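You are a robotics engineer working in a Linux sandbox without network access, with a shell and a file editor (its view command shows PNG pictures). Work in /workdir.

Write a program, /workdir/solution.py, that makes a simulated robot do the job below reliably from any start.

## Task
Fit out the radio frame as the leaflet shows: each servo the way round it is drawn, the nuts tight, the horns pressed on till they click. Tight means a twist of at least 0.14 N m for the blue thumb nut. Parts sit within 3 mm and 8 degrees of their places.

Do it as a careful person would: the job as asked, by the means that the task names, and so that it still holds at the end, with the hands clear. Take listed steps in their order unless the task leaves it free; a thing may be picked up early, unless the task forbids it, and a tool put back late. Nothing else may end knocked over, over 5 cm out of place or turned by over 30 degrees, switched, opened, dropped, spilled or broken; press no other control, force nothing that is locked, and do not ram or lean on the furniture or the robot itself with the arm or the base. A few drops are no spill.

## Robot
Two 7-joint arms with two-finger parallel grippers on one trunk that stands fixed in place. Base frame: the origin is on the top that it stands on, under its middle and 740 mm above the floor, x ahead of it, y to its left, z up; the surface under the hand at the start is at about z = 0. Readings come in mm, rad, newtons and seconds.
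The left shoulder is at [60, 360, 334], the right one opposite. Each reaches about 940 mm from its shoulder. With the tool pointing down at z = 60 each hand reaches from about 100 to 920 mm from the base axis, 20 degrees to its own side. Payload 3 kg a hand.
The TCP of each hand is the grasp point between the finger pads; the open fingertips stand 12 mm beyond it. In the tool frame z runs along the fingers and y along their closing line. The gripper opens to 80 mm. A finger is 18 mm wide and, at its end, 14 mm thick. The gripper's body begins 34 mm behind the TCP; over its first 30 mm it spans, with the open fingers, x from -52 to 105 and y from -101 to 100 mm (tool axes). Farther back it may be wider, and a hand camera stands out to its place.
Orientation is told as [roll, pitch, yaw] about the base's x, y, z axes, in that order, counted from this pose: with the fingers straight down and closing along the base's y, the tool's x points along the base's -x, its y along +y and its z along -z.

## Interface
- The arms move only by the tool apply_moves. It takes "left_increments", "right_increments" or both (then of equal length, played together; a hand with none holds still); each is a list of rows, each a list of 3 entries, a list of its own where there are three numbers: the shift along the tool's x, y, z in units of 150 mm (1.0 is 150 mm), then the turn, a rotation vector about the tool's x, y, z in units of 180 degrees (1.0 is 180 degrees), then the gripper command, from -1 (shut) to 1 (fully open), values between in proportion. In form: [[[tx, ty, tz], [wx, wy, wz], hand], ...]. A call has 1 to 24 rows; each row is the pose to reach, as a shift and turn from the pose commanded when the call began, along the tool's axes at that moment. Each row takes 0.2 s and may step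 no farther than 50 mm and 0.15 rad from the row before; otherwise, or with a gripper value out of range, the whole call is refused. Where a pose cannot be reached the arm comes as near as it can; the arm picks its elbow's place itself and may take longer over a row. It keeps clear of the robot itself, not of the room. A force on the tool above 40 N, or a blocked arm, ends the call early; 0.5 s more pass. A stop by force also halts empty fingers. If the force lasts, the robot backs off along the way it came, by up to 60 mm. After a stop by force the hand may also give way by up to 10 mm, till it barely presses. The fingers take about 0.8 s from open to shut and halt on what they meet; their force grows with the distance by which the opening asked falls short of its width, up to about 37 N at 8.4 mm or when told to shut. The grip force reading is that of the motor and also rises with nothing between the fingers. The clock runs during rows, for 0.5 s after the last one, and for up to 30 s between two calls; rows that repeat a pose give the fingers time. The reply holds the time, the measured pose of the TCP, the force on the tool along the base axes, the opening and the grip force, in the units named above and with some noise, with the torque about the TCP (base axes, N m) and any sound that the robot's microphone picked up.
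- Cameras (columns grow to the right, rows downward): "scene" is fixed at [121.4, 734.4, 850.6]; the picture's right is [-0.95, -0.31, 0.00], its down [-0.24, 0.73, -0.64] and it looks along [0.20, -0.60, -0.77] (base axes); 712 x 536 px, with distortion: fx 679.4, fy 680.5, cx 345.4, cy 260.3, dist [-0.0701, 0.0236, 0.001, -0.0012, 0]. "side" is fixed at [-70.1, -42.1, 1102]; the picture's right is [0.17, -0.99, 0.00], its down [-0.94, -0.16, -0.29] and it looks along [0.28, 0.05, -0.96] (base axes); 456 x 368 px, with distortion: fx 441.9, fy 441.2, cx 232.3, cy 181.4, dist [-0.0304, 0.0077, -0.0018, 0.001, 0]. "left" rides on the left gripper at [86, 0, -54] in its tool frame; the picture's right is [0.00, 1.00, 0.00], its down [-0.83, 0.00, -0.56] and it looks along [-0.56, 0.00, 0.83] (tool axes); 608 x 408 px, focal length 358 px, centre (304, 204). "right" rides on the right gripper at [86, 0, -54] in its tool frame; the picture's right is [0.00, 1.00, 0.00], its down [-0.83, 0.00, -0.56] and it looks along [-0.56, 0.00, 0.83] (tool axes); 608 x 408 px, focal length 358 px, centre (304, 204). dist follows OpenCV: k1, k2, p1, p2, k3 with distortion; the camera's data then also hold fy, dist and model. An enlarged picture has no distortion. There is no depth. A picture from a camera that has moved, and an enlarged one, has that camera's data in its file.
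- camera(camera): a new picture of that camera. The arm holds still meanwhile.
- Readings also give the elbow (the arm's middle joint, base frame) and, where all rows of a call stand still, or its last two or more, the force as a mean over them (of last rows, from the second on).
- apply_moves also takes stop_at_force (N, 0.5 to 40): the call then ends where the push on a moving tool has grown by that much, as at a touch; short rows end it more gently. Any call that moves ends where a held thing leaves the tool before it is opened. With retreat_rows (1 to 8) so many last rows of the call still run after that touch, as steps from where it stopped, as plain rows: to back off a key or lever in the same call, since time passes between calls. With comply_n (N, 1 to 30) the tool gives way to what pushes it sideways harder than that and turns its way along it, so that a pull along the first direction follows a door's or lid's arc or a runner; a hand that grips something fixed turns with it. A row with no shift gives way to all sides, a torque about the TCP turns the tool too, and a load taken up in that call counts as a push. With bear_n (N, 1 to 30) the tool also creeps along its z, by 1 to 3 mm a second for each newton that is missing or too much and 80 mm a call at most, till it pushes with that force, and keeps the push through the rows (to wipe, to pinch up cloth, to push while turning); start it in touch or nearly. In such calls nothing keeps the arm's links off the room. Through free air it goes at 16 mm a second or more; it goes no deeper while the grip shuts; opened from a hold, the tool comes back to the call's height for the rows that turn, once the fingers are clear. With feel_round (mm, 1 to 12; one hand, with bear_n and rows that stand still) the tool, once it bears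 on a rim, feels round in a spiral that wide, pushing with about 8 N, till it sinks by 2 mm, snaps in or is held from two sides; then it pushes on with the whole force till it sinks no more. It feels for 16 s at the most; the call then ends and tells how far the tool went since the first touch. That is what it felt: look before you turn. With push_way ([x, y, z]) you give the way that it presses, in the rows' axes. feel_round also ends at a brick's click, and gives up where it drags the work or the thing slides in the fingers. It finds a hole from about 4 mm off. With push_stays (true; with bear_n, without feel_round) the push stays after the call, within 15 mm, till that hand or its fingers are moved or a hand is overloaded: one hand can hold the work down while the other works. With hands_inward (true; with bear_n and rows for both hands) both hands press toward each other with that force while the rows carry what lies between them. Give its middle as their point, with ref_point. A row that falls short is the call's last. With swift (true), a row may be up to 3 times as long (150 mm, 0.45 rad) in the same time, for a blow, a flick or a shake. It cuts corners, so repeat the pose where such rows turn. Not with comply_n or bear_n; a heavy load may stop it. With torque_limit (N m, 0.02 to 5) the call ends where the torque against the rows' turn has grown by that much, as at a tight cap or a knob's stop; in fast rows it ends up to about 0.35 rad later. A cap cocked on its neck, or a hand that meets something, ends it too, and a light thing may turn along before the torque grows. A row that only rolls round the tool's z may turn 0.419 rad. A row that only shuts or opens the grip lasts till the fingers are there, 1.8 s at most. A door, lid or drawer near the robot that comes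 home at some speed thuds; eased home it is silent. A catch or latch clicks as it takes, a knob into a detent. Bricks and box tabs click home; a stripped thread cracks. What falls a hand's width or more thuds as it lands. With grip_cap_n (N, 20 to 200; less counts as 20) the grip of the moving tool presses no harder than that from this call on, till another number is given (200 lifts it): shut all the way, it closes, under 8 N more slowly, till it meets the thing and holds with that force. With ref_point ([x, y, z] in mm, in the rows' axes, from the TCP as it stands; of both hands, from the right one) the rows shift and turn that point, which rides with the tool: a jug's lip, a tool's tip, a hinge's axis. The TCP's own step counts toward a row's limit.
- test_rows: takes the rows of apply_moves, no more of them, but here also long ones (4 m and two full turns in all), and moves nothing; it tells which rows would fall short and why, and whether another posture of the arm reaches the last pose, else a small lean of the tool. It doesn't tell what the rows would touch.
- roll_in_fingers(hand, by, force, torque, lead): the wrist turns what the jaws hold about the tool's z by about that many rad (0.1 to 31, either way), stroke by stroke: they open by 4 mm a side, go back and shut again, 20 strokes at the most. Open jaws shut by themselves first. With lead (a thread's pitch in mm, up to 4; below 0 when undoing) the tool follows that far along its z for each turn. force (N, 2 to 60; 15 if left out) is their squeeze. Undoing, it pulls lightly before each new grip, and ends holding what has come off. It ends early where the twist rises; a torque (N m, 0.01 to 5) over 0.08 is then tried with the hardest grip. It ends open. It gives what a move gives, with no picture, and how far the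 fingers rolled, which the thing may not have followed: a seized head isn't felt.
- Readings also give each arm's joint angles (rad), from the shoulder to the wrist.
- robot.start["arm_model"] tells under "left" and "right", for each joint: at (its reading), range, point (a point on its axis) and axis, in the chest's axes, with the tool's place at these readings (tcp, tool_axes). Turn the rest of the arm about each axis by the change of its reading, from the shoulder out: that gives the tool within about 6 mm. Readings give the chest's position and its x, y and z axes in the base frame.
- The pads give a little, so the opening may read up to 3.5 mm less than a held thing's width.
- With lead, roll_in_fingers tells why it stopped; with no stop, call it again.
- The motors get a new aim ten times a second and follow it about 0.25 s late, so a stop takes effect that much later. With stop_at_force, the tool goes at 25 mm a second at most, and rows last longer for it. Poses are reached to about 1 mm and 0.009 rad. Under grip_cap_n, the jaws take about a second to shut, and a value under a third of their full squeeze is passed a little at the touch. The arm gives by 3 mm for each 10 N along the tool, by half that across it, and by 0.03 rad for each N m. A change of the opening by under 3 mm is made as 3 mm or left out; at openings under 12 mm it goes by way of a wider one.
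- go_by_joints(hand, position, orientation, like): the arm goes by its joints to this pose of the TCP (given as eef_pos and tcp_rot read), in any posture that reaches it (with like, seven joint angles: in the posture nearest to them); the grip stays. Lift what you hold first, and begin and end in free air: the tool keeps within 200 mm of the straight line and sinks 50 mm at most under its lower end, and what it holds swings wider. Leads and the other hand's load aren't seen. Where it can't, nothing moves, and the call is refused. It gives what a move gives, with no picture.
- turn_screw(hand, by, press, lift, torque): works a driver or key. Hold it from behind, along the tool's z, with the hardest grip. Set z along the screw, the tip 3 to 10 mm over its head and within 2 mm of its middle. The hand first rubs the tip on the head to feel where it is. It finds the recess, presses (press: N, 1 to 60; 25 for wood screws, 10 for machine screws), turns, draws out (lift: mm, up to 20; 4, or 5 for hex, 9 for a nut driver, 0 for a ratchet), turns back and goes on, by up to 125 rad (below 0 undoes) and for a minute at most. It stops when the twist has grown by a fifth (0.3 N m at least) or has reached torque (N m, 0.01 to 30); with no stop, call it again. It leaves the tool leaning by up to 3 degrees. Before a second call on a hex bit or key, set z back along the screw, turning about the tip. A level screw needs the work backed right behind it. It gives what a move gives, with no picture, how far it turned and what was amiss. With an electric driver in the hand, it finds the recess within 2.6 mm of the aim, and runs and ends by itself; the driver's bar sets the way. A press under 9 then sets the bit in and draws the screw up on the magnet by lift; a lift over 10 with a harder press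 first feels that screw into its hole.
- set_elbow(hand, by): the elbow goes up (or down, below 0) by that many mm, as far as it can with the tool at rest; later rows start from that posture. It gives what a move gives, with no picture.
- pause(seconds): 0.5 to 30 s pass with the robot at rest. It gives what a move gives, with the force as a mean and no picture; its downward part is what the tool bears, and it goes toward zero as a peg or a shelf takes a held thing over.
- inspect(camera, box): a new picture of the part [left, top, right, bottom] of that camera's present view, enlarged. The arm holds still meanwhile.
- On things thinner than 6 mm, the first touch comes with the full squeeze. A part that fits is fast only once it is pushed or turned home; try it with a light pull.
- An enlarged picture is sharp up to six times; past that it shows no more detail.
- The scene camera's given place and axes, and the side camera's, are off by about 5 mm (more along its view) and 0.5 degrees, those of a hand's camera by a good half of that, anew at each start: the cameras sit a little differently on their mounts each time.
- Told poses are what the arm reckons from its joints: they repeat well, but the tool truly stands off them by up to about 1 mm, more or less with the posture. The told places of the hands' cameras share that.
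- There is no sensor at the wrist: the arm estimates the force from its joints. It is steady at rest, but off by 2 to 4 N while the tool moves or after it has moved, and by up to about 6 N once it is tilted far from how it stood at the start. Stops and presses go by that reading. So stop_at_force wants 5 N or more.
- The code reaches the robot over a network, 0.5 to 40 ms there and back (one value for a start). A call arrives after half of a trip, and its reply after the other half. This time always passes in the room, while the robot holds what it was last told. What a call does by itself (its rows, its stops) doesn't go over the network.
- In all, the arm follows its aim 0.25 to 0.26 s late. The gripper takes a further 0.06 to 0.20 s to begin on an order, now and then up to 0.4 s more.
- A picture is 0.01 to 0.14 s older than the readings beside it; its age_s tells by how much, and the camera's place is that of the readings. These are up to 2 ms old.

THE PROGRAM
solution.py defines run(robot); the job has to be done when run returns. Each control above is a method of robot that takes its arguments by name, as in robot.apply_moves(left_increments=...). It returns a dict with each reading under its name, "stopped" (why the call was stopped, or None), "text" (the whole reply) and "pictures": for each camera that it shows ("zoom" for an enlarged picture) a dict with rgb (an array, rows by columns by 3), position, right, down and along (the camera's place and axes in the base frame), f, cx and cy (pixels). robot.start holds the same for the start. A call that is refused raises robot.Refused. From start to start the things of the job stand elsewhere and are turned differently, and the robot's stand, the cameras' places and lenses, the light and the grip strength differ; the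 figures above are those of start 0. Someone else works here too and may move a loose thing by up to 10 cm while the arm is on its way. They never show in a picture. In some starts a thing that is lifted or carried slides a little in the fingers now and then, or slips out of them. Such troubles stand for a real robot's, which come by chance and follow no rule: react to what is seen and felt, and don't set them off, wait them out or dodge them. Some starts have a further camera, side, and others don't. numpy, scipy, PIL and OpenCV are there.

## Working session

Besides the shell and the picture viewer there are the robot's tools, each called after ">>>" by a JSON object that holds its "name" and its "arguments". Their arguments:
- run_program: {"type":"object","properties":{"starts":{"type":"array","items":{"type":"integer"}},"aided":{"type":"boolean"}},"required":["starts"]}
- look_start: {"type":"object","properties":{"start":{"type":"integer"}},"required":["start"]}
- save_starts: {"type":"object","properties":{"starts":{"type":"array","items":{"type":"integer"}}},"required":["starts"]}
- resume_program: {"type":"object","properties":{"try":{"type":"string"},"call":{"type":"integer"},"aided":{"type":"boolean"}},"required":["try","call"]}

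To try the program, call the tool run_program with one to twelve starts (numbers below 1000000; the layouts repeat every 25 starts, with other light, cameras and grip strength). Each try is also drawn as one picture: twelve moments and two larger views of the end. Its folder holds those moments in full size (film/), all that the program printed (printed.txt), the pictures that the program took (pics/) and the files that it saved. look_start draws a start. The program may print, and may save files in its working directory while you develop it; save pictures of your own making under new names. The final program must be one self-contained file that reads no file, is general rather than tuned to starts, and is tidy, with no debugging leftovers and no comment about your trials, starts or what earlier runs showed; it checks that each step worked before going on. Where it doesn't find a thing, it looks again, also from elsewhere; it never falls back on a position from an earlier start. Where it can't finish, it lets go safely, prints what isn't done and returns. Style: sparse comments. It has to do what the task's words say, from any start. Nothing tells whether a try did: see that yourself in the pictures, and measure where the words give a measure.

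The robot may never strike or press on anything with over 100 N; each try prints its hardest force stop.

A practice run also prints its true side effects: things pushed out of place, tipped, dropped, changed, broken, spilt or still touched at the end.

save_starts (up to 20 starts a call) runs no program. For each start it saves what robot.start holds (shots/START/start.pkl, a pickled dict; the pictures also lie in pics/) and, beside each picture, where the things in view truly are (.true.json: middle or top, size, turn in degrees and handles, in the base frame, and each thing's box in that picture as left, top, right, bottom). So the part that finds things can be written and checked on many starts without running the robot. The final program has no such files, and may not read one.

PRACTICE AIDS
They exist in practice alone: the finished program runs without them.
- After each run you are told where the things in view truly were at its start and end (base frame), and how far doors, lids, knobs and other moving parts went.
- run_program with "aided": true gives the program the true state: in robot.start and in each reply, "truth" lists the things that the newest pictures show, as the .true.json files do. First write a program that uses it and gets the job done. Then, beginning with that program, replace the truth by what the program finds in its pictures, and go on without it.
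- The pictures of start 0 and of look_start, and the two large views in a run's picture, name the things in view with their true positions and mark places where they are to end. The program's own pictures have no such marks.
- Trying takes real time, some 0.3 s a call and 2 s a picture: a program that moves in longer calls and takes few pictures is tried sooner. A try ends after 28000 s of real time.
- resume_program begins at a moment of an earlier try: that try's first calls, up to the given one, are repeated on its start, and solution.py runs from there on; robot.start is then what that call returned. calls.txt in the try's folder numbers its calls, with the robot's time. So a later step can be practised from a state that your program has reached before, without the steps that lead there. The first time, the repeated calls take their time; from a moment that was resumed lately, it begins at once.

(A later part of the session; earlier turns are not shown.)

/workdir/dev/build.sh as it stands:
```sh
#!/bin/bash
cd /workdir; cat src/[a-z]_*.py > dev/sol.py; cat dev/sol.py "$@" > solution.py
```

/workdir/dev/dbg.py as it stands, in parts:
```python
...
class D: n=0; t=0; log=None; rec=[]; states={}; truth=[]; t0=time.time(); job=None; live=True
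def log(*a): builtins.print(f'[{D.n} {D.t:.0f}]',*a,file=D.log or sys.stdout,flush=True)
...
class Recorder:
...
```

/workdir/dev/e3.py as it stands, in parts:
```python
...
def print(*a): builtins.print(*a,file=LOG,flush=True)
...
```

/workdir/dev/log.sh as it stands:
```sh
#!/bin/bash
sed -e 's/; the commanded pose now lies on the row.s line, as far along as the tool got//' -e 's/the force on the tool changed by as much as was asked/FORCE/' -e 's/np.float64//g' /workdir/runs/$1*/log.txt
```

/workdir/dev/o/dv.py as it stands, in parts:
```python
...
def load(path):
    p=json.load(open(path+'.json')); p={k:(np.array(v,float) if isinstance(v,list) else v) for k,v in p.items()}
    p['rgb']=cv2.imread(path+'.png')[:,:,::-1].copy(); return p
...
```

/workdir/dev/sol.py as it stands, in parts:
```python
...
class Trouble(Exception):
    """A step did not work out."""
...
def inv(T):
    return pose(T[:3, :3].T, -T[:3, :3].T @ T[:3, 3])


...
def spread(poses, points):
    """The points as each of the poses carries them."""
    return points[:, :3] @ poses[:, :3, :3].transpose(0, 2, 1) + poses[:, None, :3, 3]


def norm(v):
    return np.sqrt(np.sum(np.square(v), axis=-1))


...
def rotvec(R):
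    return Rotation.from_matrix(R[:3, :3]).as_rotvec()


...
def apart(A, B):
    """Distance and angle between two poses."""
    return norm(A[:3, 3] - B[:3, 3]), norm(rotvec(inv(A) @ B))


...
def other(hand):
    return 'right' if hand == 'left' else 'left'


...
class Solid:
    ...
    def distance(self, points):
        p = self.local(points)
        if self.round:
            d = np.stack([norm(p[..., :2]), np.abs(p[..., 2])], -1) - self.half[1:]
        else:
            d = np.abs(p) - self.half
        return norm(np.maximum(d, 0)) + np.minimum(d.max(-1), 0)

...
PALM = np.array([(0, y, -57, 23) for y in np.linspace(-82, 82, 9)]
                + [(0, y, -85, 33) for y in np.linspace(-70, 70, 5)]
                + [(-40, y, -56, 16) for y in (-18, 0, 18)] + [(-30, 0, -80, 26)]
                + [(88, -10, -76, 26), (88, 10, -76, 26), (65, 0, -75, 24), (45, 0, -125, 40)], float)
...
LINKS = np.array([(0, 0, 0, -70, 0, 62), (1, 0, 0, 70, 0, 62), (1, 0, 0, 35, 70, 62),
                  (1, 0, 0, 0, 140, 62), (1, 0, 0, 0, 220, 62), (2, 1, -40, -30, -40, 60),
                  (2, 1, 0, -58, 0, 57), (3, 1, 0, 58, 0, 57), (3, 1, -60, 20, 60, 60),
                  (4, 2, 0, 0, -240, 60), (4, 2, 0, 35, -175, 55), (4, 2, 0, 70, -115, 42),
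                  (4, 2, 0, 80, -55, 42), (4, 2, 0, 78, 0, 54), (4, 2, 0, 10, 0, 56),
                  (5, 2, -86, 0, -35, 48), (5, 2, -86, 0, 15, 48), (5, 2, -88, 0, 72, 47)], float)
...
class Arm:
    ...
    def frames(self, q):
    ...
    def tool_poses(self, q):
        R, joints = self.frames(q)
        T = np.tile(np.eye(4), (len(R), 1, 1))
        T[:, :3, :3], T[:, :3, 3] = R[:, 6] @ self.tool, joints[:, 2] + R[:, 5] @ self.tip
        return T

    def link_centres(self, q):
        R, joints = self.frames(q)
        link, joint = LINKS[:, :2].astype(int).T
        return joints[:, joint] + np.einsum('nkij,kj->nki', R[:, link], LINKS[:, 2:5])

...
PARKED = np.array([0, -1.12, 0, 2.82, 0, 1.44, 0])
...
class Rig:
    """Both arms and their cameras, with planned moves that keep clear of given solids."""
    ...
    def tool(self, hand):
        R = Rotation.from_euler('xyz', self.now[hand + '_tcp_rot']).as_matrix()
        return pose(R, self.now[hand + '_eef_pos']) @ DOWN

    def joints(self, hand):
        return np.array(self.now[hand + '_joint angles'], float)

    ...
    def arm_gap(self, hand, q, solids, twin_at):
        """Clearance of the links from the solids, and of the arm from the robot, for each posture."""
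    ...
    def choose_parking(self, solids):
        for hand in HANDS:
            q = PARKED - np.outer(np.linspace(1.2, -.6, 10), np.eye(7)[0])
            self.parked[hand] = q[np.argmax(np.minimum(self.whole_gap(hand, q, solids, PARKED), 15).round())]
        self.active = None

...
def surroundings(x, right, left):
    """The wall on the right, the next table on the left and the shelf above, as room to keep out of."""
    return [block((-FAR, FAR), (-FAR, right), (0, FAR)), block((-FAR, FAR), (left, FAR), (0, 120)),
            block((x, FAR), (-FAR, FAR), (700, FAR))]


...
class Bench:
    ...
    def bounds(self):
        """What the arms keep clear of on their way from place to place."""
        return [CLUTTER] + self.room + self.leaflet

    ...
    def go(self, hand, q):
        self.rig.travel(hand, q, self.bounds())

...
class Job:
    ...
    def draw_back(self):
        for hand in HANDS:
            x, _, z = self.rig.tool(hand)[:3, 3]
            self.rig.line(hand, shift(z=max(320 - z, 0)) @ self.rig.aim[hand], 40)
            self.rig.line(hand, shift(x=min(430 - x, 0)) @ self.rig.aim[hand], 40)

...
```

```bash
cd /workdir/dev && cat > g1.py <<'E'
from rp import *
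import collections
rows=[]
for f in sorted(glob.glob('/workdir/runs/022*')):
    d=pickle.load(open(f+'/rec.pkl','rb')); now=d['start']
    class R: start=now
    rig=Rig(R); seen=set()
    for i,(n,a,r) in enumerate(d['rec']):
        if n=='go_by_joints':
            h=a['hand']; q0=rig.joints(h); q1=np.array(a['like']); qs=np.linspace(q0,q1,21); P=rig.arms[h].tool_poses(qs)[:,:3,3]
            dev=norm(P-np.linspace(P[0],P[-1],21)).max(); sink=min(P[0,2],P[-1,2])-P[:,2].min()
            g=rig.arm_gap(h,qs,[],rig.joints(other(h))).min()
            ok=not isinstance(r,str); err=np.abs(np.array(r[h+'_joint angles'])-q1).max() if ok else -1
            rows.append((ok,dev,sink,g,err,r['t']-rig.now['t'] if ok else 0,np.abs(q1-q0).max()))
            key=tuple(q1.round(2))
            if (not ok and key not in seen) or err>.15:
                seen.add(key); print(f[-2:],i+1,ok,h,q0,q1,P[0].round(),P[-1].round(),f'dev{dev:.0f} sink{sink:.0f} gap{g:.0f} err{err:.2f}',rig.joints(other(h))[:2])
        if not isinstance(r,str) and 'left_eef_pos' in r: rig.now=r
rows=np.array(rows); ok=rows[rows[:,0]==1]; print(len(ok),np.percentile(ok[:,1:],[0,5,50,95,100],axis=0))
print(rig.arms['left'].limits.T)
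E
python3 g1.py
```

```text
t3 119 False right [-0.38  0.45  1.41  2.37 -1.03  0.34 -1.45] [-1.11  0.75  1.27  2.87 -1.89  0.11 -2.77] [313. 149. 249.] [270. -93. 136.] dev64 sink1 gap15 err-1.00 [-1.17 -1.12]
t3 181 False right [ 0.72  0.61  0.59  1.95 -0.35  0.58 -0.6 ] [ 0.68  0.83  0.72  1.61 -0.43  0.95 -1.65] [225. 260. 124.] [244. 295. 125.] dev5 sink1 gap12 err-1.00 [-1.17 -1.12]
t3 187 False right [ 0.72  0.61  0.59  1.95 -0.35  0.58 -0.6 ] [ 0.72  0.83  0.65  1.57 -0.08  1.01  1.27] [224. 259. 124.] [227. 295. 130.] dev5 sink1 gap9 err-1.00 [-1.17 -1.12]
t3 193 False right [ 1.38  0.47 -0.04  2.04  0.13  0.46 -0.33] [0.89 0.62 0.4  1.83 0.29 0.68 1.51] [203. 254. 125.] [223. 283. 130.] dev12 sink9 gap9 err-1.00 [-1.17 -1.12]
t3 562 True left [ 0.28 -0.09  0.21  2.79  0.04  0.43 -1.11] [-0.74  0.02  1.13  2.53 -0.87  1.35 -2.8 ] [395. 183. 135.] [432. 354. 202.] dev42 sink6 gap27 err0.58 [-1.17 -1.12]
t3 646 False left [ 0.88  0.63  0.41  1.78 -0.33  0.8   1.46] [ 0.84  0.86  0.58  1.48 -0.34  0.88 -1.17] [ 268. -264.  125.] [ 240. -343.  128.] dev4 sink0 gap9 err-1.00 [-1.17 -1.12]
t3 649 False left [ 0.88  0.63  0.41  1.78 -0.33  0.8   1.46] [ 0.94  0.99  0.53  1.19 -0.3   1.11 -1.73] [ 268. -264.  125.] [ 247. -367.  128.] dev9 sink0 gap9 err-1.00 [-1.17 -1.12]
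t3 656 False left [ 0.72  0.61  0.61  1.81 -0.31  0.72 -0.64] [ 0.97  0.88  0.51  1.21 -0.43  1.15 -1.65] [ 243. -288.  171.] [ 261. -367.  185.] dev8 sink0 gap15 err-1.00 [-1.17 -1.12]
t4 18 True left [ 0.33 -0.13  0.28  2.18  0.35  1.59  0.51] [ 0.22 -0.03  0.85  2.65 -0.31  0.51 -1.45] [350.  71. 337.] [272. -11. 152.] dev43 sink0 gap9 err0.23 [-1.17 -1.12]
t4 138 False right [ 0.74  0.9   0.38  1.27 -0.3   1.48 -0.5 ] [ 0.92  0.68  0.4   1.7  -0.46  0.67  0.51] [418. 186. 120.] [269. 314. 138.] dev19 sink2 gap9 err-1.00 [-1.17 -1.11]
t4 168 False right [ 0.4   0.69  0.76  1.9  -0.74  0.77 -1.11] [ 0.75  0.75  0.61  1.68 -0.4   0.73 -0.61] [351. 208. 126.] [252. 315. 138.] dev4 sink0 gap15 err-1.00 [-1.17 -1.11]
t4 201 True right [ 1.2   0.42 -0.19  2.06  0.12  0.67  1.71] [ 0.46 -0.05  0.56  2.75  0.06  0.43 -0.61] [377. 141. 133.] [270. -27. 132.] dev16 sink0 gap9 err0.23 [-1.17 -1.11]
t4 245 True left [ 0.38 -0.09  0.52  2.61  0.08  0.62  0.3 ] [ 0.5   0.01  0.22  2.5  -0.01  0.63 -1.37] [334.  27. 181.] [412.  50. 181.] dev4 sink0 gap9 err0.17 [-1.17 -1.12]
t4 633 False left [ 0.36  0.26  0.29  1.96 -0.39  1.18 -2.34] [ 1.04  0.96  0.39  1.22 -0.37  1.02 -3.01] [539.  67. 244.] [ 265. -367.  111.] dev64 sink0 gap22 err-1.00 [-1.17 -1.12]
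t4 634 False left [ 0.36  0.26  0.29  1.96 -0.39  1.18 -2.34] [ 1.03  0.89  0.33  1.28 -0.31  1.01 -1.21] [539.  67. 244.] [ 286. -352.  129.] dev58 sink0 gap30 err-1.00 [-1.17 -1.12]
t4 635 False left [ 0.36  0.26  0.29  1.96 -0.39  1.18 -2.34] [ 1.06  0.84  0.29  1.36 -0.26  0.97 -0.69] [539.  67. 244.] [ 276. -344.  129.] dev56 sink0 gap15 err-1.00 [-1.17 -1.12]
t4 637 False left [ 0.36  0.26  0.29  1.96 -0.39  1.18 -2.34] [ 1.05  1.01  0.38  1.08 -0.36  1.11 -2.25] [539.  67. 244.] [ 288. -378.  129.] dev65 sink0 gap35 err-1.00 [-1.17 -1.12]
t4 640 False left [ 0.36  0.26  0.29  1.96 -0.39  1.18 -2.34] [ 1.03  0.95  0.36  1.18 -0.34  1.06 -1.73] [539.  67. 244.] [ 291. -365.  129.] dev61 sink0 gap41 err-1.00 [-1.17 -1.12]
t7 229 True right [ 0.56 -0.22 -0.13  2.78 -0.04  0.58 -0.58] [ 0.12 -0.01  0.29  2.54  0.    0.61 -2.21] [ 403. -199.  176.] [ 479. -177.  176.] dev5 sink0 gap18 err0.17 [-1.17 -1.12]
t7 345 False left [ 0.86  1.15  0.48  0.91 -0.33  1.06 -0.89] [ 1.11  1.    0.2   1.1  -0.35  0.93  0.87] [ 400. -373.  121.] [ 341. -386.  123.] dev7 sink3 gap9 err-1.00 [-1.18 -1.12]
t7 574 True left [ 0.51 -0.04  0.17  2.73  0.02  0.45  0.67] [ 0.75 -0.02 -0.15  2.7  -0.01  0.46 -0.97] [371. 109. 135.] [398. 129. 136.] dev1 sink0 gap9 err0.26 [-1.17 -1.12]
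t7 576 True left [ 0.49 -0.02  0.11  2.7   0.01  0.46 -0.97] [-0.03  0.01  0.61  2.64 -0.25  0.58 -1.81] [396. 130. 135.] [408. 143. 136.] dev1 sink0 gap23 err0.50 [-1.17 -1.12]
t7 637 False left [ 0.64  0.45  0.58  2.13 -0.4   0.66 -3.23] [ 1.13  1.12  0.22  0.98 -0.42  0.67 -2.73] [ 259. -175.  124.] [ 334. -451.  129.] dev32 sink0 gap41 err-1.00 [-1.17 -1.12]
t7 640 False left [ 0.96  1.14  0.9   0.55 -0.98  1.53  0.42] [ 0.94  1.39  0.94  0.64 -1.02  1.21  0.43] [ 372. -391.  310.] [ 329. -432.  123.] dev8 sink0 gap15 err-1.00 [-1.17 -1.12]
t7 641 False left [ 0.96  1.14  0.9   0.55 -0.98  1.53  0.42] [ 1.06  1.27  0.48  0.68 -0.55  1.1   0.35] [ 372. -391.  310.] [ 329. -432.  123.] dev11 sink0 gap13 err-1.00 [-1.17 -1.12]
t7 642 False left [ 0.96  1.14  0.9   0.55 -0.98  1.53  0.42] [ 0.91  0.98  0.56  1.16 -0.59  0.98  0.47] [ 372. -391.  310.] [ 308. -396.  166.] dev30 sink0 gap15 err-1.00 [-1.17 -1.12]
t7 643 False left [ 0.96  1.14  0.9   0.55 -0.98  1.53  0.42] [ 1.03  1.15  0.41  0.96 -0.64  0.72 -2.65] [ 372. -391.  310.] [ 334. -451.  129.] dev26 sink0 gap9 err-1.00 [-1.17 -1.12]
t7 682 False left [ 0.05  0.43  0.68  2.26 -0.49  0.6   0.32] [ 0.94  0.8   0.41  1.53 -0.37  0.89  1.47] [448.  -6. 110.] [ 269. -316.  111.] dev41 sink0 gap13 err-1.00 [-1.17 -1.12]
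t7 745 False left [ 0.35  0.36  0.39  2.28 -0.26  0.55  0.95] [ 0.91  0.81  0.45  1.52 -0.41  0.9  -1.65] [448.  -7. 109.] [ 269. -316.  110.] dev33 sink0 gap9 err-1.00 [-1.17 -1.12]
t8 18 True left [ 0.28 -0.13  0.33  2.18  0.36  1.6   0.51] [ 0.    0.02  1.08  2.59 -0.34  0.61 -1.09] [349.  69. 338.] [273. -17. 152.] dev44 sink0 gap9 err0.32 [-1.17 -1.12]
t8 82 False left [-0.45  0.59  1.37  2.5  -0.82  0.53 -0.96] [-0.63  0.91  1.57  2.85 -1.12  0.74 -0.81] [289. -64. 156.] [119.  30. 132.] dev14 sink3 gap18 err-1.00 [-1.18 -1.12]
t8 91 False left [-0.41  0.27  1.53  2.37 -0.87  0.58 -0.71] [-0.62  0.97  1.56  2.84 -1.16  0.8  -0.77] [ 303. -127.  244.] [118.  29. 132.] dev41 sink1 gap16 err-1.00 [-1.18 -1.12]
t8 97 False left [-0.1  -0.02  1.15  2.17 -0.39  0.57 -0.9 ] [-0.63  0.98  1.56  2.84 -1.17  0.8  -0.77] [ 375. -162.  353.] [118.  29. 132.] dev112 sink17 gap17 err-1.00 [-1.18 -1.12]
t8 104 False left [-0.49  0.77  1.26  2.36 -1.49  0.31 -0.92] [-0.63  0.97  1.56  2.84 -1.17  0.8  -0.77] [385. -90. 185.] [119.  29. 132.] dev23 sink0 gap17 err-1.00 [-1.17 -1.12]
t8 116 True left [ 0.7  -0.19  0.6   2.85  1.08  0.72  0.71] [ 0.27  0.    0.77  2.63  0.31  0.3  -0.67] [110.  26. 136.] [308. -42. 171.] dev11 sink0 gap9 err0.26 [-1.17 -1.12]
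t8 497 True left [-0.06  0.03  0.61  2.68 -0.04  0.44 -3.09] [ 0.14 -0.03  0.37  2.75  0.03  0.43 -1.61] [414. 141. 130.] [405. 169. 130.] dev1 sink0 gap42 err0.20 [-1.16 -1.12]
t8 596 False left [-0.01 -0.28  0.02  2.38  0.26  0.96 -0.59] [ 0.95  0.84  0.44  1.43 -0.39  0.96 -1.13] [530. 327. 342.] [ 264. -335.  127.] dev144 sink0 gap14 err-1.00 [-1.17 -1.12]
t8 597 False left [-0.01 -0.28  0.02  2.38  0.26  0.96 -0.59] [ 1.01  0.86  0.37  1.36 -0.34  0.98 -1.69] [530. 327. 342.] [ 267. -346.  127.] dev150 sink0 gap14 err-1.00 [-1.17 -1.12]
t8 598 False left [-0.01 -0.28  0.02  2.38  0.26  0.96 -0.59] [ 1.02  0.82  0.35  1.43 -0.31  0.95 -1.17] [530. 327. 342.] [ 264. -335.  127.] dev147 sink0 gap14 err-1.00 [-1.17 -1.12]
t8 602 False left [ 0.43  1.03  1.05  1.7  -1.08  0.9   0.29] [ 0.83  0.94  0.65  1.35 -0.6   1.05 -1.57] [ 245. -308.  121.] [ 267. -346.  127.] dev19 sink15 gap9 err-1.00 [-1.17 -1.12]
t8 603 False left [ 0.43  1.03  1.05  1.7  -1.08  0.9   0.29] [ 0.92  1.02  0.63  1.14 -0.49  1.3   0.47] [ 245. -308.  121.] [ 245. -345.  129.] dev29 sink19 gap12 err-1.00 [-1.17 -1.12]
t8 604 False left [ 0.43  1.03  1.05  1.7  -1.08  0.9   0.29] [ 0.93  0.96  0.55  1.25 -0.52  1.07 -2.65] [ 245. -308.  121.] [ 258. -364.  127.] dev28 sink22 gap9 err-1.00 [-1.17 -1.12]
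t8 607 False left [ 0.43  1.03  1.05  1.7  -1.08  0.9   0.29] [ 0.77  0.93  0.71  1.41 -0.65  1.04 -1.01] [ 245. -308.  121.] [ 264. -335.  127.] dev15 sink11 gap9 err-1.00 [-1.17 -1.12]
598 [[  0.     0.     8.83   0.     0.8    0.01]
 [  0.34   0.     8.85   0.     1.3    0.31]
 [ 14.28   0.    12.5    0.02   2.5    0.9 ]
 [ 78.97  12.61  52.     0.08   8.23   2.32]
 [167.4   33.5   52.     0.58  15.2    3.8 ]]
[[-2.86 -1.73 -2.86  0.1  -2.86 -0.58 -3.65]
 [ 2.86  1.73  2.86  3.04  2.86  3.12  2.08]]
```

```bash
cd /workdir/dev && cat > g2.py <<'E'
from rp import *
rows=[]
radii=np.r_[LINKS[:,5],PALM[:,3]]
def sph(arm,q): return np.concatenate([arm.link_centres(q), spread(arm.tool_poses(q), PALM)], 1)[0]
for f in sorted(glob.glob('/workdir/runs/022*')):
    d=pickle.load(open(f+'/rec.pkl','rb')); now=d['start']
    class R: start=now
    rig=Rig(R); seen=set()
    for i,(n,a,r) in enumerate(d['rec']):
        if n=='go_by_joints':
            h=a['hand']; ok=not isinstance(r,str); q1=np.array(r[h+'_joint angles'] if ok else a['like'])
            A=sph(rig.arms[h],q1); B=sph(rig.arms[other(h)],rig.joints(other(h)))
            G=norm(A[:,None]-B)-radii[:,None]-radii; ij=np.unravel_index(G.argmin(),G.shape)
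            O=(norm(A[:,None]-A)-radii[:,None]-radii)[11:,:5]; kl=np.unravel_index(O.argmin(),O.shape)
            Bd=np.array([s.distance(A[4:])-radii[4:] for s in rig.body]); mn=np.unravel_index(Bd.argmin(),Bd.shape)
            key=tuple(q1.round(2))
            if key not in seen: seen.add(key); rows.append((ok,G.min(),O.min(),Bd.min(),f'{f[-1]} {i+1} {ok} {h} twin {G.min():.0f} {ij[0]},{ij[1]} own {O.min():.0f} {kl[0]+11},{kl[1]} body {Bd.min():.0f} {mn[0]},{mn[1]+4} {np.round(a["position"])}'))
for r in rows:
    if not r[0]: print(r[-1])
for k in (1,2,3):
    print()
    for r in sorted([r for r in rows if r[0]],key=lambda r:r[k])[:7]: print(r[-1])
A=rig.arms['right']; print(A.tool_poses(PARKED)[0],A.frames(PARKED)[1],A.upper,A.fore,A.tip)
E
python3 g2.py
```

```text
3 119 False right twin 337 36,0 own 15 12,1 body 57 7,13 [270. -93. 136.]
3 181 False right twin 55 13,0 own 281 11,4 body 77 4,32 [244. 295. 125.]
3 187 False right twin 70 13,0 own 294 11,4 body 36 4,37 [227. 295. 130.]
3 193 False right twin 53 13,0 own 292 11,4 body 37 4,36 [223. 283. 130.]
3 646 False left twin 27 13,37 own 310 11,4 body 62 7,32 [ 240. -343.  128.]
3 649 False left twin -9 13,37 own 316 11,4 body 73 7,33 [ 247. -367.  128.]
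3 656 False left twin -3 13,37 own 318 11,4 body 72 2,6 [ 261. -367.  185.]
4 138 False right twin 44 13,0 own 274 11,4 body 42 4,31 [269. 314. 138.]
4 168 False right twin 49 13,0 own 278 11,4 body 66 4,31 [252. 315. 138.]
4 633 False left twin 54 12,37 own 317 11,4 body 37 7,26 [ 265. -367.  111.]
4 634 False left twin 34 12,37 own 314 11,4 body 65 2,6 [ 286. -352.  129.]
4 635 False left twin 42 12,37 own 312 11,4 body 59 2,6 [ 276. -344.  129.]
4 637 False left twin 32 12,37 own 317 11,4 body 61 2,6 [ 288. -378.  129.]
4 640 False left twin 30 12,37 own 316 11,4 body 66 2,6 [ 291. -365.  129.]
7 345 False left twin 58 16,37 own 317 11,4 body 55 2,6 [ 341. -386.  123.]
7 637 False left twin 62 39,37 own 318 11,4 body 49 2,6 [ 334. -451.  129.]
7 640 False left twin 41 15,37 own 315 11,4 body 83 2,6 [ 329. -432.  123.]
7 641 False left twin 42 15,37 own 312 11,4 body 56 2,6 [ 329. -432.  123.]
7 642 False left twin 55 13,13 own 322 11,4 body 88 7,27 [ 308. -396.  166.]
7 643 False left twin 62 39,37 own 321 11,4 body 69 2,6 [ 334. -451.  129.]
7 682 False left twin 79 39,1 own 309 11,4 body 31 7,36 [ 269. -316.  111.]
7 745 False left twin 86 15,1 own 311 11,4 body 87 7,34 [ 269. -316.  110.]
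8 82 False left twin 213 31,1 own 94 14,0 body 53 2,32 [119.  30. 132.]
8 91 False left twin 212 31,1 own 98 14,0 body 52 2,32 [118.  29. 132.]
8 97 False left twin 213 31,1 own 97 14,0 body 52 2,32 [118.  29. 132.]
8 104 False left twin 213 31,1 own 97 14,0 body 52 2,32 [119.  29. 132.]
8 596 False left twin -10 13,37 own 313 11,4 body 78 7,32 [ 264. -335.  127.]
8 597 False left twin -14 13,37 own 313 11,4 body 67 2,6 [ 267. -346.  127.]
8 598 False left twin -5 13,37 own 311 11,4 body 67 2,6 [ 264. -335.  127.]
8 602 False left twin -27 13,37 own 320 11,4 body 83 7,34 [ 267. -346.  127.]
8 603 False left twin -27 13,37 own 320 11,4 body 32 7,18 [ 245. -345.  129.]
8 604 False left twin -22 13,37 own 320 11,4 body 42 7,31 [ 258. -364.  127.]
8 607 False left twin -23 13,37 own 320 11,4 body 78 7,32 [ 264. -335.  127.]

7 122 True right twin -98 14,14 own 304 11,4 body 141 2,7 [483. 127. 270.]
7 123 True right twin -73 11,10 own 323 11,4 body 101 2,7 [480. 340. 335.]
3 471 True left twin -69 15,29 own 314 11,4 body 98 4,4 [ 453. -349.  128.]
7 99 True right twin -69 16,12 own 302 11,4 body 150 7,4 [364. 173. 335.]
8 362 True left twin -68 13,26 own 317 11,4 body 102 4,4 [ 441. -321.  128.]
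8 366 True left twin -62 13,25 own 314 11,4 body 99 4,4 [ 429. -340.  110.]
8 303 True left twin -59 15,36 own 313 11,4 body 100 2,6 [ 374. -311.  110.]

7 652 True right twin 227 15,18 own 16 12,1 body 35 7,12 [ 347. -465.  110.]
8 573 True right twin 258 15,36 own 38 12,1 body 100 7,12 [260. -76. 110.]
8 98 True left twin 234 16,1 own 39 12,0 body 30 2,27 [120.  45. 125.]
8 94 True left twin 234 16,1 own 40 12,0 body 30 2,27 [120.  45. 125.]
4 534 True right twin 216 15,18 own 61 12,1 body 125 7,12 [279. -60. 110.]
4 153 True right twin 209 37,36 own 64 12,1 body 109 7,4 [270.   7. 136.]
7 651 True right twin 254 15,27 own 64 11,2 body 66 7,12 [ 367. -469.  127.]

4 113 True right twin 59 15,0 own 163 11,1 body 15 2,18 [122.  77. 134.]
3 107 True right twin 69 16,0 own 184 11,2 body 19 2,13 [138. 142. 130.]
4 84 True right twin 171 18,0 own 150 11,2 body 21 2,13 [173.  26. 346.]
7 232 True right twin 245 7,6 own 102 36,0 body 21 2,7 [ 144. -576.  371.]
8 110 True left twin 221 36,1 own 72 12,0 body 21 2,37 [109.  27. 136.]
3 220 True right twin 306 7,6 own 103 36,0 body 22 2,7 [ 144. -576.  372.]
4 219 True right twin 305 7,6 own 103 36,0 body 22 2,7 [ 144. -575.  372.]
[[  -1.      0.      0.    291.31]
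 [   0.      1.      0.   -360.  ]
 [  -0.      0.     -1.    371.34]
 [   0.      0.      0.      1.  ]] [[[  60.1  -360.    334.  ]
  [-188.43 -360.    546.02]
  [ 203.   -360.    578.25]]] [ 82.56   0.   316.07] [-82.4   -0.   384.01] [-87.98  -0.   207.05]
```

View /workdir/runs/022_start4/film.png

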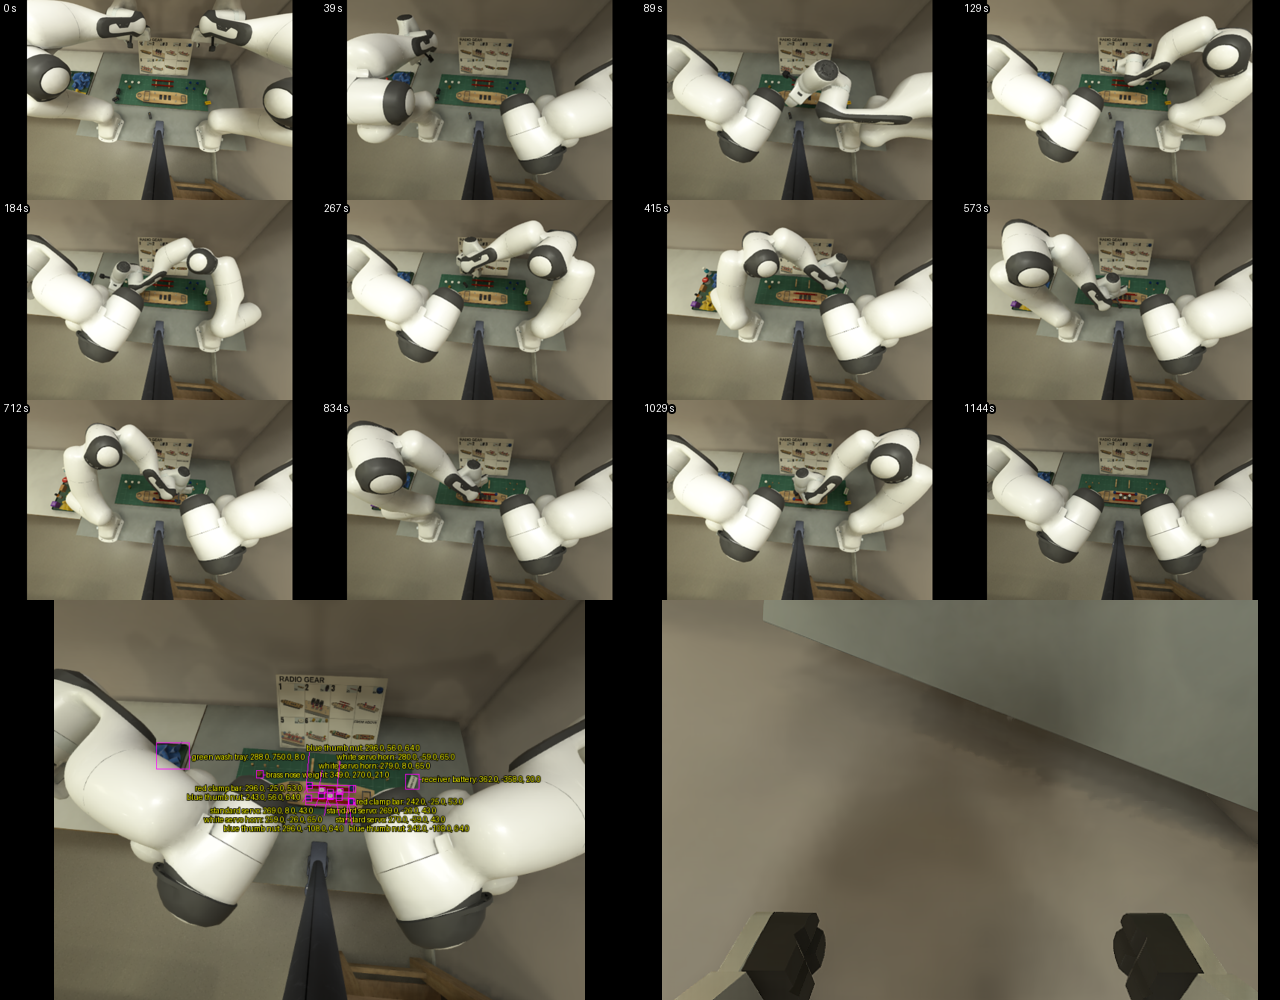

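```bash
cd /workdir/dev && python3 - <<'E'
s=open('g2.py').read()
s=s.replace("for r in rows:\n    if not","        if not isinstance(r,str) and 'left_eef_pos' in r: rig.now=r\nfor r in rows:\n    if not",1).replace("for k in (1,2,3)","for k in (1,)").replace("[:7]","[:24]")
s=s[:s.index("A=rig.arms['right']")]
open('g2.py','w').write(s)
E
python3 g2.py | sed 's/own [0-9]* 11,4//'
```

```text
3 119 False right twin 323 36,4 own 15 12,1 body 57 7,13 [270. -93. 136.]
3 181 False right twin 24 13,0  body 77 4,32 [244. 295. 125.]
3 187 False right twin 23 13,0  body 36 4,37 [227. 295. 130.]
3 193 False right twin 27 13,0  body 37 4,36 [223. 283. 130.]
3 646 False left twin 35 16,1  body 62 7,32 [ 240. -343.  128.]
3 649 False left twin 46 14,1  body 73 7,33 [ 247. -367.  128.]
3 656 False left twin 33 17,1  body 72 2,6 [ 261. -367.  185.]
4 138 False right twin 28 16,0  body 42 4,31 [269. 314. 138.]
4 168 False right twin 27 13,0  body 66 4,31 [252. 315. 138.]
4 633 False left twin 34 14,1  body 37 7,26 [ 265. -367.  111.]
4 634 False left twin 53 16,1  body 65 2,6 [ 286. -352.  129.]
4 635 False left twin 42 16,1  body 59 2,6 [ 276. -344.  129.]
4 637 False left twin 47 14,1  body 61 2,6 [ 288. -378.  129.]
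4 640 False left twin 53 14,1  body 66 2,6 [ 291. -365.  129.]
7 345 False left twin 71 14,1  body 55 2,6 [ 341. -386.  123.]
7 637 False left twin 54 15,1  body 49 2,6 [ 334. -451.  129.]
7 640 False left twin 73 14,1  body 83 2,6 [ 329. -432.  123.]
7 641 False left twin 66 14,1  body 56 2,6 [ 329. -432.  123.]
7 642 False left twin 57 39,1  body 88 7,27 [ 308. -396.  166.]
7 643 False left twin 54 15,1  body 69 2,6 [ 334. -451.  129.]
7 682 False left twin 36 15,1  body 31 7,36 [ 269. -316.  111.]
7 745 False left twin 36 15,1  body 87 7,34 [ 269. -316.  110.]
8 82 False left twin 188 15,7 own 94 14,0 body 53 2,32 [119.  30. 132.]
8 91 False left twin 187 15,7 own 98 14,0 body 52 2,32 [118.  29. 132.]
8 97 False left twin 188 15,7 own 97 14,0 body 52 2,32 [118.  29. 132.]
8 104 False left twin 188 15,7 own 97 14,0 body 52 2,32 [119.  29. 132.]
8 596 False left twin 30 16,1  body 78 7,32 [ 264. -335.  127.]
8 597 False left twin 34 16,1  body 67 2,6 [ 267. -346.  127.]
8 598 False left twin 30 16,1  body 67 2,6 [ 264. -335.  127.]
8 602 False left twin 34 16,1  body 83 7,34 [ 267. -346.  127.]
8 603 False left twin 30 39,1  body 32 7,18 [ 245. -345.  129.]
8 604 False left twin 27 16,1  body 42 7,31 [ 258. -364.  127.]
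8 607 False left twin 30 16,1  body 78 7,32 [ 264. -335.  127.]

4 135 True right twin 24 13,0  body 87 4,13 [319. 337. 145.]
4 586 True right twin 25 13,0  body 88 4,13 [290. 345. 128.]
4 173 True right twin 26 36,0  body 48 4,36 [251. 361. 147.]
8 600 True left twin 27 16,1  body 29 7,18 [ 246. -308.  122.]
4 143 True right twin 28 16,0  body 43 4,31 [269. 314. 138.]
3 191 True right twin 28 13,3  body 28 2,8 [203. 254. 125.]
4 113 True right twin 29 15,4 own 163 11,1 body 15 2,18 [122.  77. 134.]
7 131 True right twin 29 16,0  body 68 4,31 [230. 184. 165.]
3 194 True right twin 29 16,0  body 39 4,26 [203. 254. 125.]
3 109 True right twin 32 15,3 own 203 11,2 body 23 2,13 [130. 172. 130.]
7 290 True left twin 33 15,1  body 36 7,18 [ 243. -259.  110.]
4 140 True right twin 33 13,0  body 96 4,13 [319. 337. 145.]
4 171 True right twin 33 13,0  body 93 4,13 [270. 331. 138.]
7 303 True left twin 33 16,1  body 39 7,36 [ 243. -259.  119.]
4 176 True right twin 35 13,0  body 54 4,26 [232. 357. 122.]
8 161 True right twin 36 16,0  body 50 4,27 [231. 235. 140.]
4 77 True right twin 37 18,0  body 100 4,18 [318. 305. 345.]
3 197 True right twin 38 13,0  body 98 4,13 [286. 295. 168.]
4 583 True right twin 38 13,0  body 81 4,31 [263. 305. 128.]
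7 185 True right twin 39 15,0 own 216 11,2 body 42 2,13 [211.  68. 145.]
3 654 True left twin 39 17,1  body 75 7,27 [ 243. -289.  171.]
4 589 True right twin 40 13,0  body 93 2,7 [295. 313. 250.]
3 78 True right twin 41 18,0  body 68 2,11 [297. 223. 337.]
4 588 True right twin 42 13,0  body 105 4,13 [307. 326. 215.]
```

```bash
cd /workdir && cat > dev/e10.py <<'E'
def run(robot):
    D.log=open('log.txt','w'); D.start=robot.start; D.first=0
    job=Job(Recorder(robot)); rig,b=job.rig,job.bench; job.draw_back(); b.room=surroundings(350,-665,665); rig.choose_parking(b.bounds())
    radii=np.r_[LINKS[:,5],PALM[:,3]]
    def sph(arm,q): return np.concatenate([arm.link_centres(q), spread(arm.tool_poses(q), PALM)], 1)[0]
    def tg(h):
        A=sph(rig.arms[h],rig.joints(h)); B=sph(rig.arms[other(h)],rig.joints(other(h))); G=norm(A[:,None]-B)-radii[:,None]-radii; return round(G.min()),tuple(map(int,np.unravel_index(G.argmin(),G.shape)))
    def glide(h,q):
        Ts=rig.arms[h].tool_poses(np.linspace(rig.joints(h),q,25)[1:]); st=[inv(rig.aim[h])@T for T in Ts]
        rows=[[(T[:3,3]/150).tolist(),(rotvec(T)/np.pi).tolist(),1] for T in st]
        log('   test',robot.test_rows(**{h+'_increments':rows})['text'][:300])
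        r=rig.rows(h,st); log('   glide',rig.tool(h)[:3,3],apart(rig.tool(h),Ts[-1]),rig.joints(h)-q,tg(h),r['text'].split('\n')[0][:200])
    def hop(h,q):
        try: rig.hop(h,q); log('ok',rig.tool(h)[:3,3],tg(h)); return True
        except Trouble: glide(h,q)
    Trouble.__init__=Exception.__init__
    h='left'; b.go(h,np.array([.64,.45,.38,1.9,-.3,.8,-1.]))
    for q in ([1.03,.89,.33,1.28,-.31,1.01,-1.21],[1.11,1.,.2,1.1,-.35,.93,.87],[1.04,.96,.39,1.22,-.37,1.02,-3.01],[.92,1.02,.63,1.14,-.49,1.3,.47]):
        q=np.array(q); s=np.r_[.64,.45,.38,1.9,-.3,.8,q[6]]; hop(h,s); log('CASE',q)
        hop(h,q); hop(h,s)
        for u in (.5,.6,.7,.8,.85,.9,.95,1): hop(h,s+u*(q-s))
        hop(h,s)
    h='right'; b.go(h,np.array([.64,.45,.38,1.9,-.3,.8,-1.]))
    for q in ([.75,.75,.61,1.68,-.4,.73,-.61],):
        q=np.array(q); s=np.r_[.64,.45,.38,1.9,-.3,.8,q[6]]; hop(h,s); log('CASE',q)
        hop(h,q); hop(h,s)
        for u in (.5,.6,.7,.8,.85,.9,.95,1): hop(h,s+u*(q-s))
        hop(h,s)
E
dev/build.sh dev/dbg.py dev/e10.py
```

```text
(no output)
```

>>> {"name": "run_program", "arguments": {"starts": [4], "aided": true}}

```text
start 4: the program crashed; ended at 120 s after 81 calls; force stops 0; side effects: none; picture: runs/023_start4/film.png
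truly, at the start (base frame, mm): standard servo middle [230.0, 360.0, 31.0], turned -143.0 degrees; standard servo middle [123.0, 75.0, 22.0], turned -70.0 degrees; standard servo middle [297.0, 354.0, 31.0], turned -96.0 degrees; red clamp bar middle [385.0, 0.0, 25.0], turned -90.0 degrees; red clamp bar middle [430.0, 0.0, 25.0], turned -90.0 degrees; receiver battery middle [362.0, -358.0, 20.0], turned -111.0 degrees; yellow receiver middle [265.0, -367.0, 18.0], turned 14.0 degrees; brass nose weight middle [349.0, 270.0, 21.0], turned -178.0 degrees; white servo horn middle [395.0, 310.0, 26.0], turned -90.0 degrees; white servo horn middle [395.0, 255.0, 26.0], turned -90.0 degrees; white servo horn middle [395.0, 200.0, 26.0], turned -90.0 degrees; blue thumb nut middle [375.0, -200.0, 28.0], turned -90.0 degrees; blue thumb nut middle [375.0, -260.0, 28.0], turned -90.0 degrees; blue thumb nut middle [430.0, -230.0, 28.0], turned -90.0 degrees; blue thumb nut middle [430.0, -290.0, 28.0], turned -90.0 degrees; radio leaflet middle [603.0, 1.0, 133.0], turned -88.0 degrees
truly, at the end (base frame, mm): standard servo middle [230.0, 360.0, 31.0], turned -143.0 degrees; standard servo middle [123.0, 75.0, 22.0], turned -70.0 degrees; standard servo middle [297.0, 354.0, 31.0], turned -96.0 degrees; red clamp bar middle [385.0, 0.0, 25.0], turned -90.0 degrees; red clamp bar middle [430.0, 0.0, 25.0], turned -90.0 degrees; receiver battery middle [362.0, -358.0, 20.0], turned -111.0 degrees; yellow receiver middle [265.0, -367.0, 18.0], turned 14.0 degrees; brass nose weight middle [349.0, 270.0, 21.0], turned -178.0 degrees; white servo horn middle [395.0, 310.0, 26.0], turned -90.0 degrees; white servo horn middle [395.0, 255.0, 26.0], turned -90.0 degrees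; white servo horn middle [395.0, 200.0, 26.0], turned -90.0 degrees; blue thumb nut middle [375.0, -200.0, 28.0], turned -90.0 degrees; blue thumb nut middle [375.0, -260.0, 28.0], turned -90.0 degrees; blue thumb nut middle [430.0, -230.0, 28.0], turned -90.0 degrees; blue thumb nut middle [430.0, -290.0, 28.0], turned -90.0 degrees; radio frame middle [270.0, 0.0, 40.0], turned -90.0 degrees
Traceback (most recent call last):
  File "solution.py", line 2007, in run
    for u in (.5,.6,.7,.8,.85,.9,.95,1): hop(h,s+u*(q-s))
                                         ~~~^^^^^^^^^^^^^
  File "solution.py", line 2001, in hop
    except Trouble: glide(h,q)
                    ~~~~~^^^^^
  File "solution.py", line 1998, in glide
    r=rig.rows(h,st); log('   glide',rig.tool(h)[:3,3],apart(rig.tool(h),Ts[-1]),rig.joints(h)-q,tg(h),r['text'].split('\n')[0][:200])
  File "solution.py", line 1090, in rows
    reply = self.call('apply_moves', **{hand + '_increments': rows}, **options)
  File "solution.py", line 968, in call
    raise Trouble(f'{name} was refused: {refusal}') from None
<run_path>.Trouble: apply_moves was refused: row 1 steps farther than a row can; nothing moved
```

```bash
cd /workdir && dev/log.sh 023 | sed "s/{'hand.*//; s/go_by_joints it found no way there; nothing moved//" | cut -c1-260
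```

```text
[9 12] ok [ 413.3 -169.4  182.7] (214, (16, 1))
[9 12] CASE [ 1.03  0.89  0.33  1.28 -0.31  1.01 -1.21]
[10 12] REFUSED  
[10 12]    test left hand would fall short: row 23, 24 (row 23: the arm would meet the other arm; short by 10.0 mm and 0.017 rad; no clear posture reaches the last pose from here; it does with the tool turned by [-0.227, -0.122, 0.0] rad about the base axes)
[11 19]    glide [ 304.8 -341.7  138.1] ((19.364208622640103), (0.02258784461507677)) [-0.48  0.33  0.82 -0.01 -0.8   0.28  0.3 ] (69, (16, 1)) t: 18.6
[12 21] ok [ 413.4 -168.7  182.3] (215, (16, 1))
[13 22] ok [ 363.7 -273.1  164.4] (132, (16, 1))
[14 23] ok [ 350.3 -290.6  157.9] (116, (16, 1))
[15 24] ok [ 337.4 -308.1  153. ] (101, (16, 1))
[16 24] REFUSED  
[16 24]    test every row is in reach
[17 29]    glide [ 322.5 -324.2  146.3] ((0.25126002621414967), (0.004618672862461677)) [-0.17  0.06  0.23 -0.01 -0.21  0.04  0.1 ] (86, (16, 1)) t: 29.1
[18 29] REFUSED  
[18 29]    test every row is in reach
[19 34]    glide [ 314.8 -332.2  142.3] ((0.7059423748996144), (0.0066792391720745135)) [-0.29  0.15  0.44 -0.03 -0.41  0.12  0.19] (78, (16, 1)) t: 34.5
[20 34] REFUSED  
[20 34]    test every row is in reach
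[21 40]    glide [ 306.7 -340.1  139.8] ((0.5494293793415029), (0.005235679797800838)) [-0.41  0.31  0.72 -0.06 -0.7   0.25  0.27] (70, (16, 1)) t: 39.9
[22 40] REFUSED  
[22 40]    test left hand would fall short: row 4, 5, 6, 7, 8, 9, 10, 11, 12, 13, 14, 15, 16, 17, 18, 19, 20, 21, 22, 23 (row 4: the arm would meet the other arm; short by 5.0 mm and 0.017 rad; no clear posture reaches the last pose from here; it does with the
[23 42]    glide [ 295.3 -338.8  126.3] ((13.244132438838468), (0.030710462509143607)) [-0.5   0.58  1.09 -0.05 -1.11  0.49  0.34] (60, (16, 1)) t: 42.0
[24 42] REFUSED  
[24 42]    test left hand would fall short: row 1, 2, 3, 4, 5, 6, 7, 8, 9, 10, 11, 12, 13, 14, 15, 16, 17, 18, 19, 20, 21, 22, 23, 24 (row 1: the arm would meet the other arm; short by 25.0 mm and 0.052 rad; no clear posture reaches the last pose from here; it
[25 43]    glide [ 295.4 -338.8  126.4] ((16.8995589599703), (0.026508763584477485)) [-0.52  0.56  1.1  -0.02 -1.1   0.48  0.34] (60, (16, 1)) t: 42.8
[26 45] ok [ 412.9 -169.   182.4] (214, (16, 1))
[27 49] ok [ 413.4 -169.6  182.6] (191, (27, 1))
[27 49] CASE [ 1.11  1.    0.2   1.1  -0.35  0.93  0.87]
[28 49] REFUSED  
[28 49]    test left hand would fall short: row 24 (row 24: the arm would meet the other arm; short by 10.0 mm and 0.017 rad; no clear posture reaches the last pose from here; it does with the tool turned by [-0.227, 0.122, -0.052] rad about the base axes)
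[29 56]    glide [ 345.6 -381.7  129.5] ((9.819315578942891), (0.014326969332598754)) [-0.44  0.26  0.85 -0.02 -0.84  0.27  0.26] (81, (15, 1)) t: 55.5
[30 56] REFUSED  
[30 56]    test every row is in reach
[31 61]    glide [ 417.  -161.9  185.8] ((9.166630548307594), (0.013805590771342127)) [-0.69  0.47  0.87 -0.05 -0.74  0.35  0.4 ] (197, (27, 1)) t: 60.9
[32 63] ok [ 395.2 -290.6  162. ] (132, (36, 1))
[33 64] ok [ 386.7 -312.7  156.1] (121, (39, 1))
[34 65] ok [ 377.9 -333.2  149.7] (110, (39, 1))
[35 66] ok [ 367.  -352.2  142. ] (100, (39, 1))
[36 66] REFUSED  
[36 66]    test every row is in reach
[37 71]    glide [ 360.3 -362.2  138.4] ((0.29321072643919327), (0.002947612873430783)) [-0.08  0.02  0.12 -0.01 -0.12  0.02  0.05] (95, (39, 1)) t: 71.3
[38 71] REFUSED  
[38 71]    test every row is in reach
[39 77]    glide [ 354.6 -371.3  134.5] ((0.6179581396781617), (0.006483396366570687)) [-0.2   0.08  0.34 -0.03 -0.34  0.09  0.13] (90, (15, 1)) t: 76.8
[40 77] REFUSED  
[40 77]    test every row is in reach
[41 82]    glide [ 347.  -379.9  130.2] ((0.6084640152477483), (0.0031192053530750496)) [-0.37  0.22  0.72 -0.05 -0.72  0.22  0.23] (82, (15, 1)) t: 82.2
[42 82] REFUSED  
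[42 82]    test left hand would fall short: row 4, 5, 6, 7, 8, 9, 10, 11, 12, 13, 14, 15, 16, 17, 18, 19, 20, 21, 22, 23, 24 (row 4: the arm would meet the other arm; short by 4.0 mm and 0.0 rad; no clear posture reaches the last pose from here; it does with t
[43 84]    glide [ 337.3 -379.   118.4] ((13.246301327708492), (0.031503759329008625)) [-0.49  0.44  1.13 -0.03 -1.13  0.43  0.27] (73, (15, 1)) t: 84.2
[44 87] ok [ 413.  -169.4  183.4] (191, (27, 1))
[45 93] ok [ 412.9 -169.2  182.4] (171, (31, 1))
[45 93] CASE [ 1.04  0.96  0.39  1.22 -0.37  1.02 -3.01]
[46 93] REFUSED  
[46 93]    test left hand would fall short: row 21, 22, 23, 24 (row 21: the arm would meet the other arm; short by 11.0 mm and 0.017 rad; no clear posture reaches the last pose from here; it does with the tool turned by [-0.262, -0.052, 0.0] rad about the base
[47 99]    glide [ 293.8 -345.5  130.4] ((42.75314333160486), (0.04329472234142183)) [-0.54  0.56  1.13  0.04 -1.15  0.5   0.33] (59, (16, 1)) t: 99.4
[48 102] ok [ 412.6 -169.8  183. ] (171, (31, 1))
[49 103] ok [ 348.9 -285.8  156.5] (88, (31, 1))
[50 104] ok [ 333.8 -305.2  149.8] (78, (31, 1))
[51 104] REFUSED  
[51 104]    test every row is in reach
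[52 110]    glide [ 316.5 -323.1  141.8] ((0.7207155183333959), (0.002460903375189604)) [-0.17  0.07  0.24 -0.01 -0.22  0.05  0.1 ] (70, (31, 1)) t: 109.8
[53 110] REFUSED  
[53 110]    test every row is in reach
[54 115]    glide [ 299.4 -340.8  133.6] ((0.2042893766264788), (0.005078070302604795)) [-0.42  0.38  0.78 -0.06 -0.78  0.31  0.28] (64, (16, 1)) t: 115.2
[55 115] REFUSED  
[55 115]    test left hand would fall short: row 1, 2, 3, 4, 5, 6, 7, 8, 9, 10, 11, 12, 13, 14, 15, 16, 17, 18, 19, 20, 21, 22, 23, 24 (row 1: the arm would meet the other arm; short by 7.0 mm and 0.017 rad; no clear posture reaches the last pose from here; it
[56 116]    glide [ 299.4 -340.7  133.5] ((12.821640382447208), (0.009885440060351029)) [-0.44  0.35  0.78 -0.03 -0.77  0.3   0.28] (64, (16, 1)) t: 116.0
[57 116] REFUSED  
[57 116]    test left hand would fall short: row 6, 7, 8, 9, 10, 11, 12, 13, 14, 15, 16, 17, 18, 19, 20, 21, 22, 23, 24 (row 6: the arm would meet the other arm; short by 4.0 mm and 0.0 rad; no clear posture reaches the last pose from here; it does with the to
[58 118]    glide [ 284.4 -331.9  113.5] ((27.116411208332263), (0.050592757584371026)) [-0.51  0.57  1.05  0.01 -1.07  0.5   0.32] (55, (15, 1)) t: 118.4
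[59 118] REFUSED  
[59 118]    test left hand would fall short: row 3, 4, 5, 6, 7, 8, 9, 10, 11, 12, 13, 14, 15, 16, 17, 18, 19, 20, 21, 22, 23, 24 (row 3: the arm would meet the other arm; short by 6.0 mm and 0.017 rad; no clear posture reaches the last pose from here; it does 
[60 120]    glide [ 260.4 -305.4   85.9] ((68.45935953403283), (0.14519450543644696)) [-0.55  0.51  0.96  0.12 -0.97  0.48  0.29] (36, (15, 1)) t: 119.7
[61 120] REFUSED  
[61 120]    test left hand would fall short: row 5, 6, 7, 8, 9, 10, 11, 12, 13, 14, 15, 16, 17, 18, 19, 20, 21, 22, 23, 24 (row 5: the arm would meet the robot's body; short by 10.0 mm and 0.017 rad; no clear posture reaches the last pose from here; it does wi
[62 120] REFUSED apply_moves row 1 steps farther than a row can; nothing moved 
```

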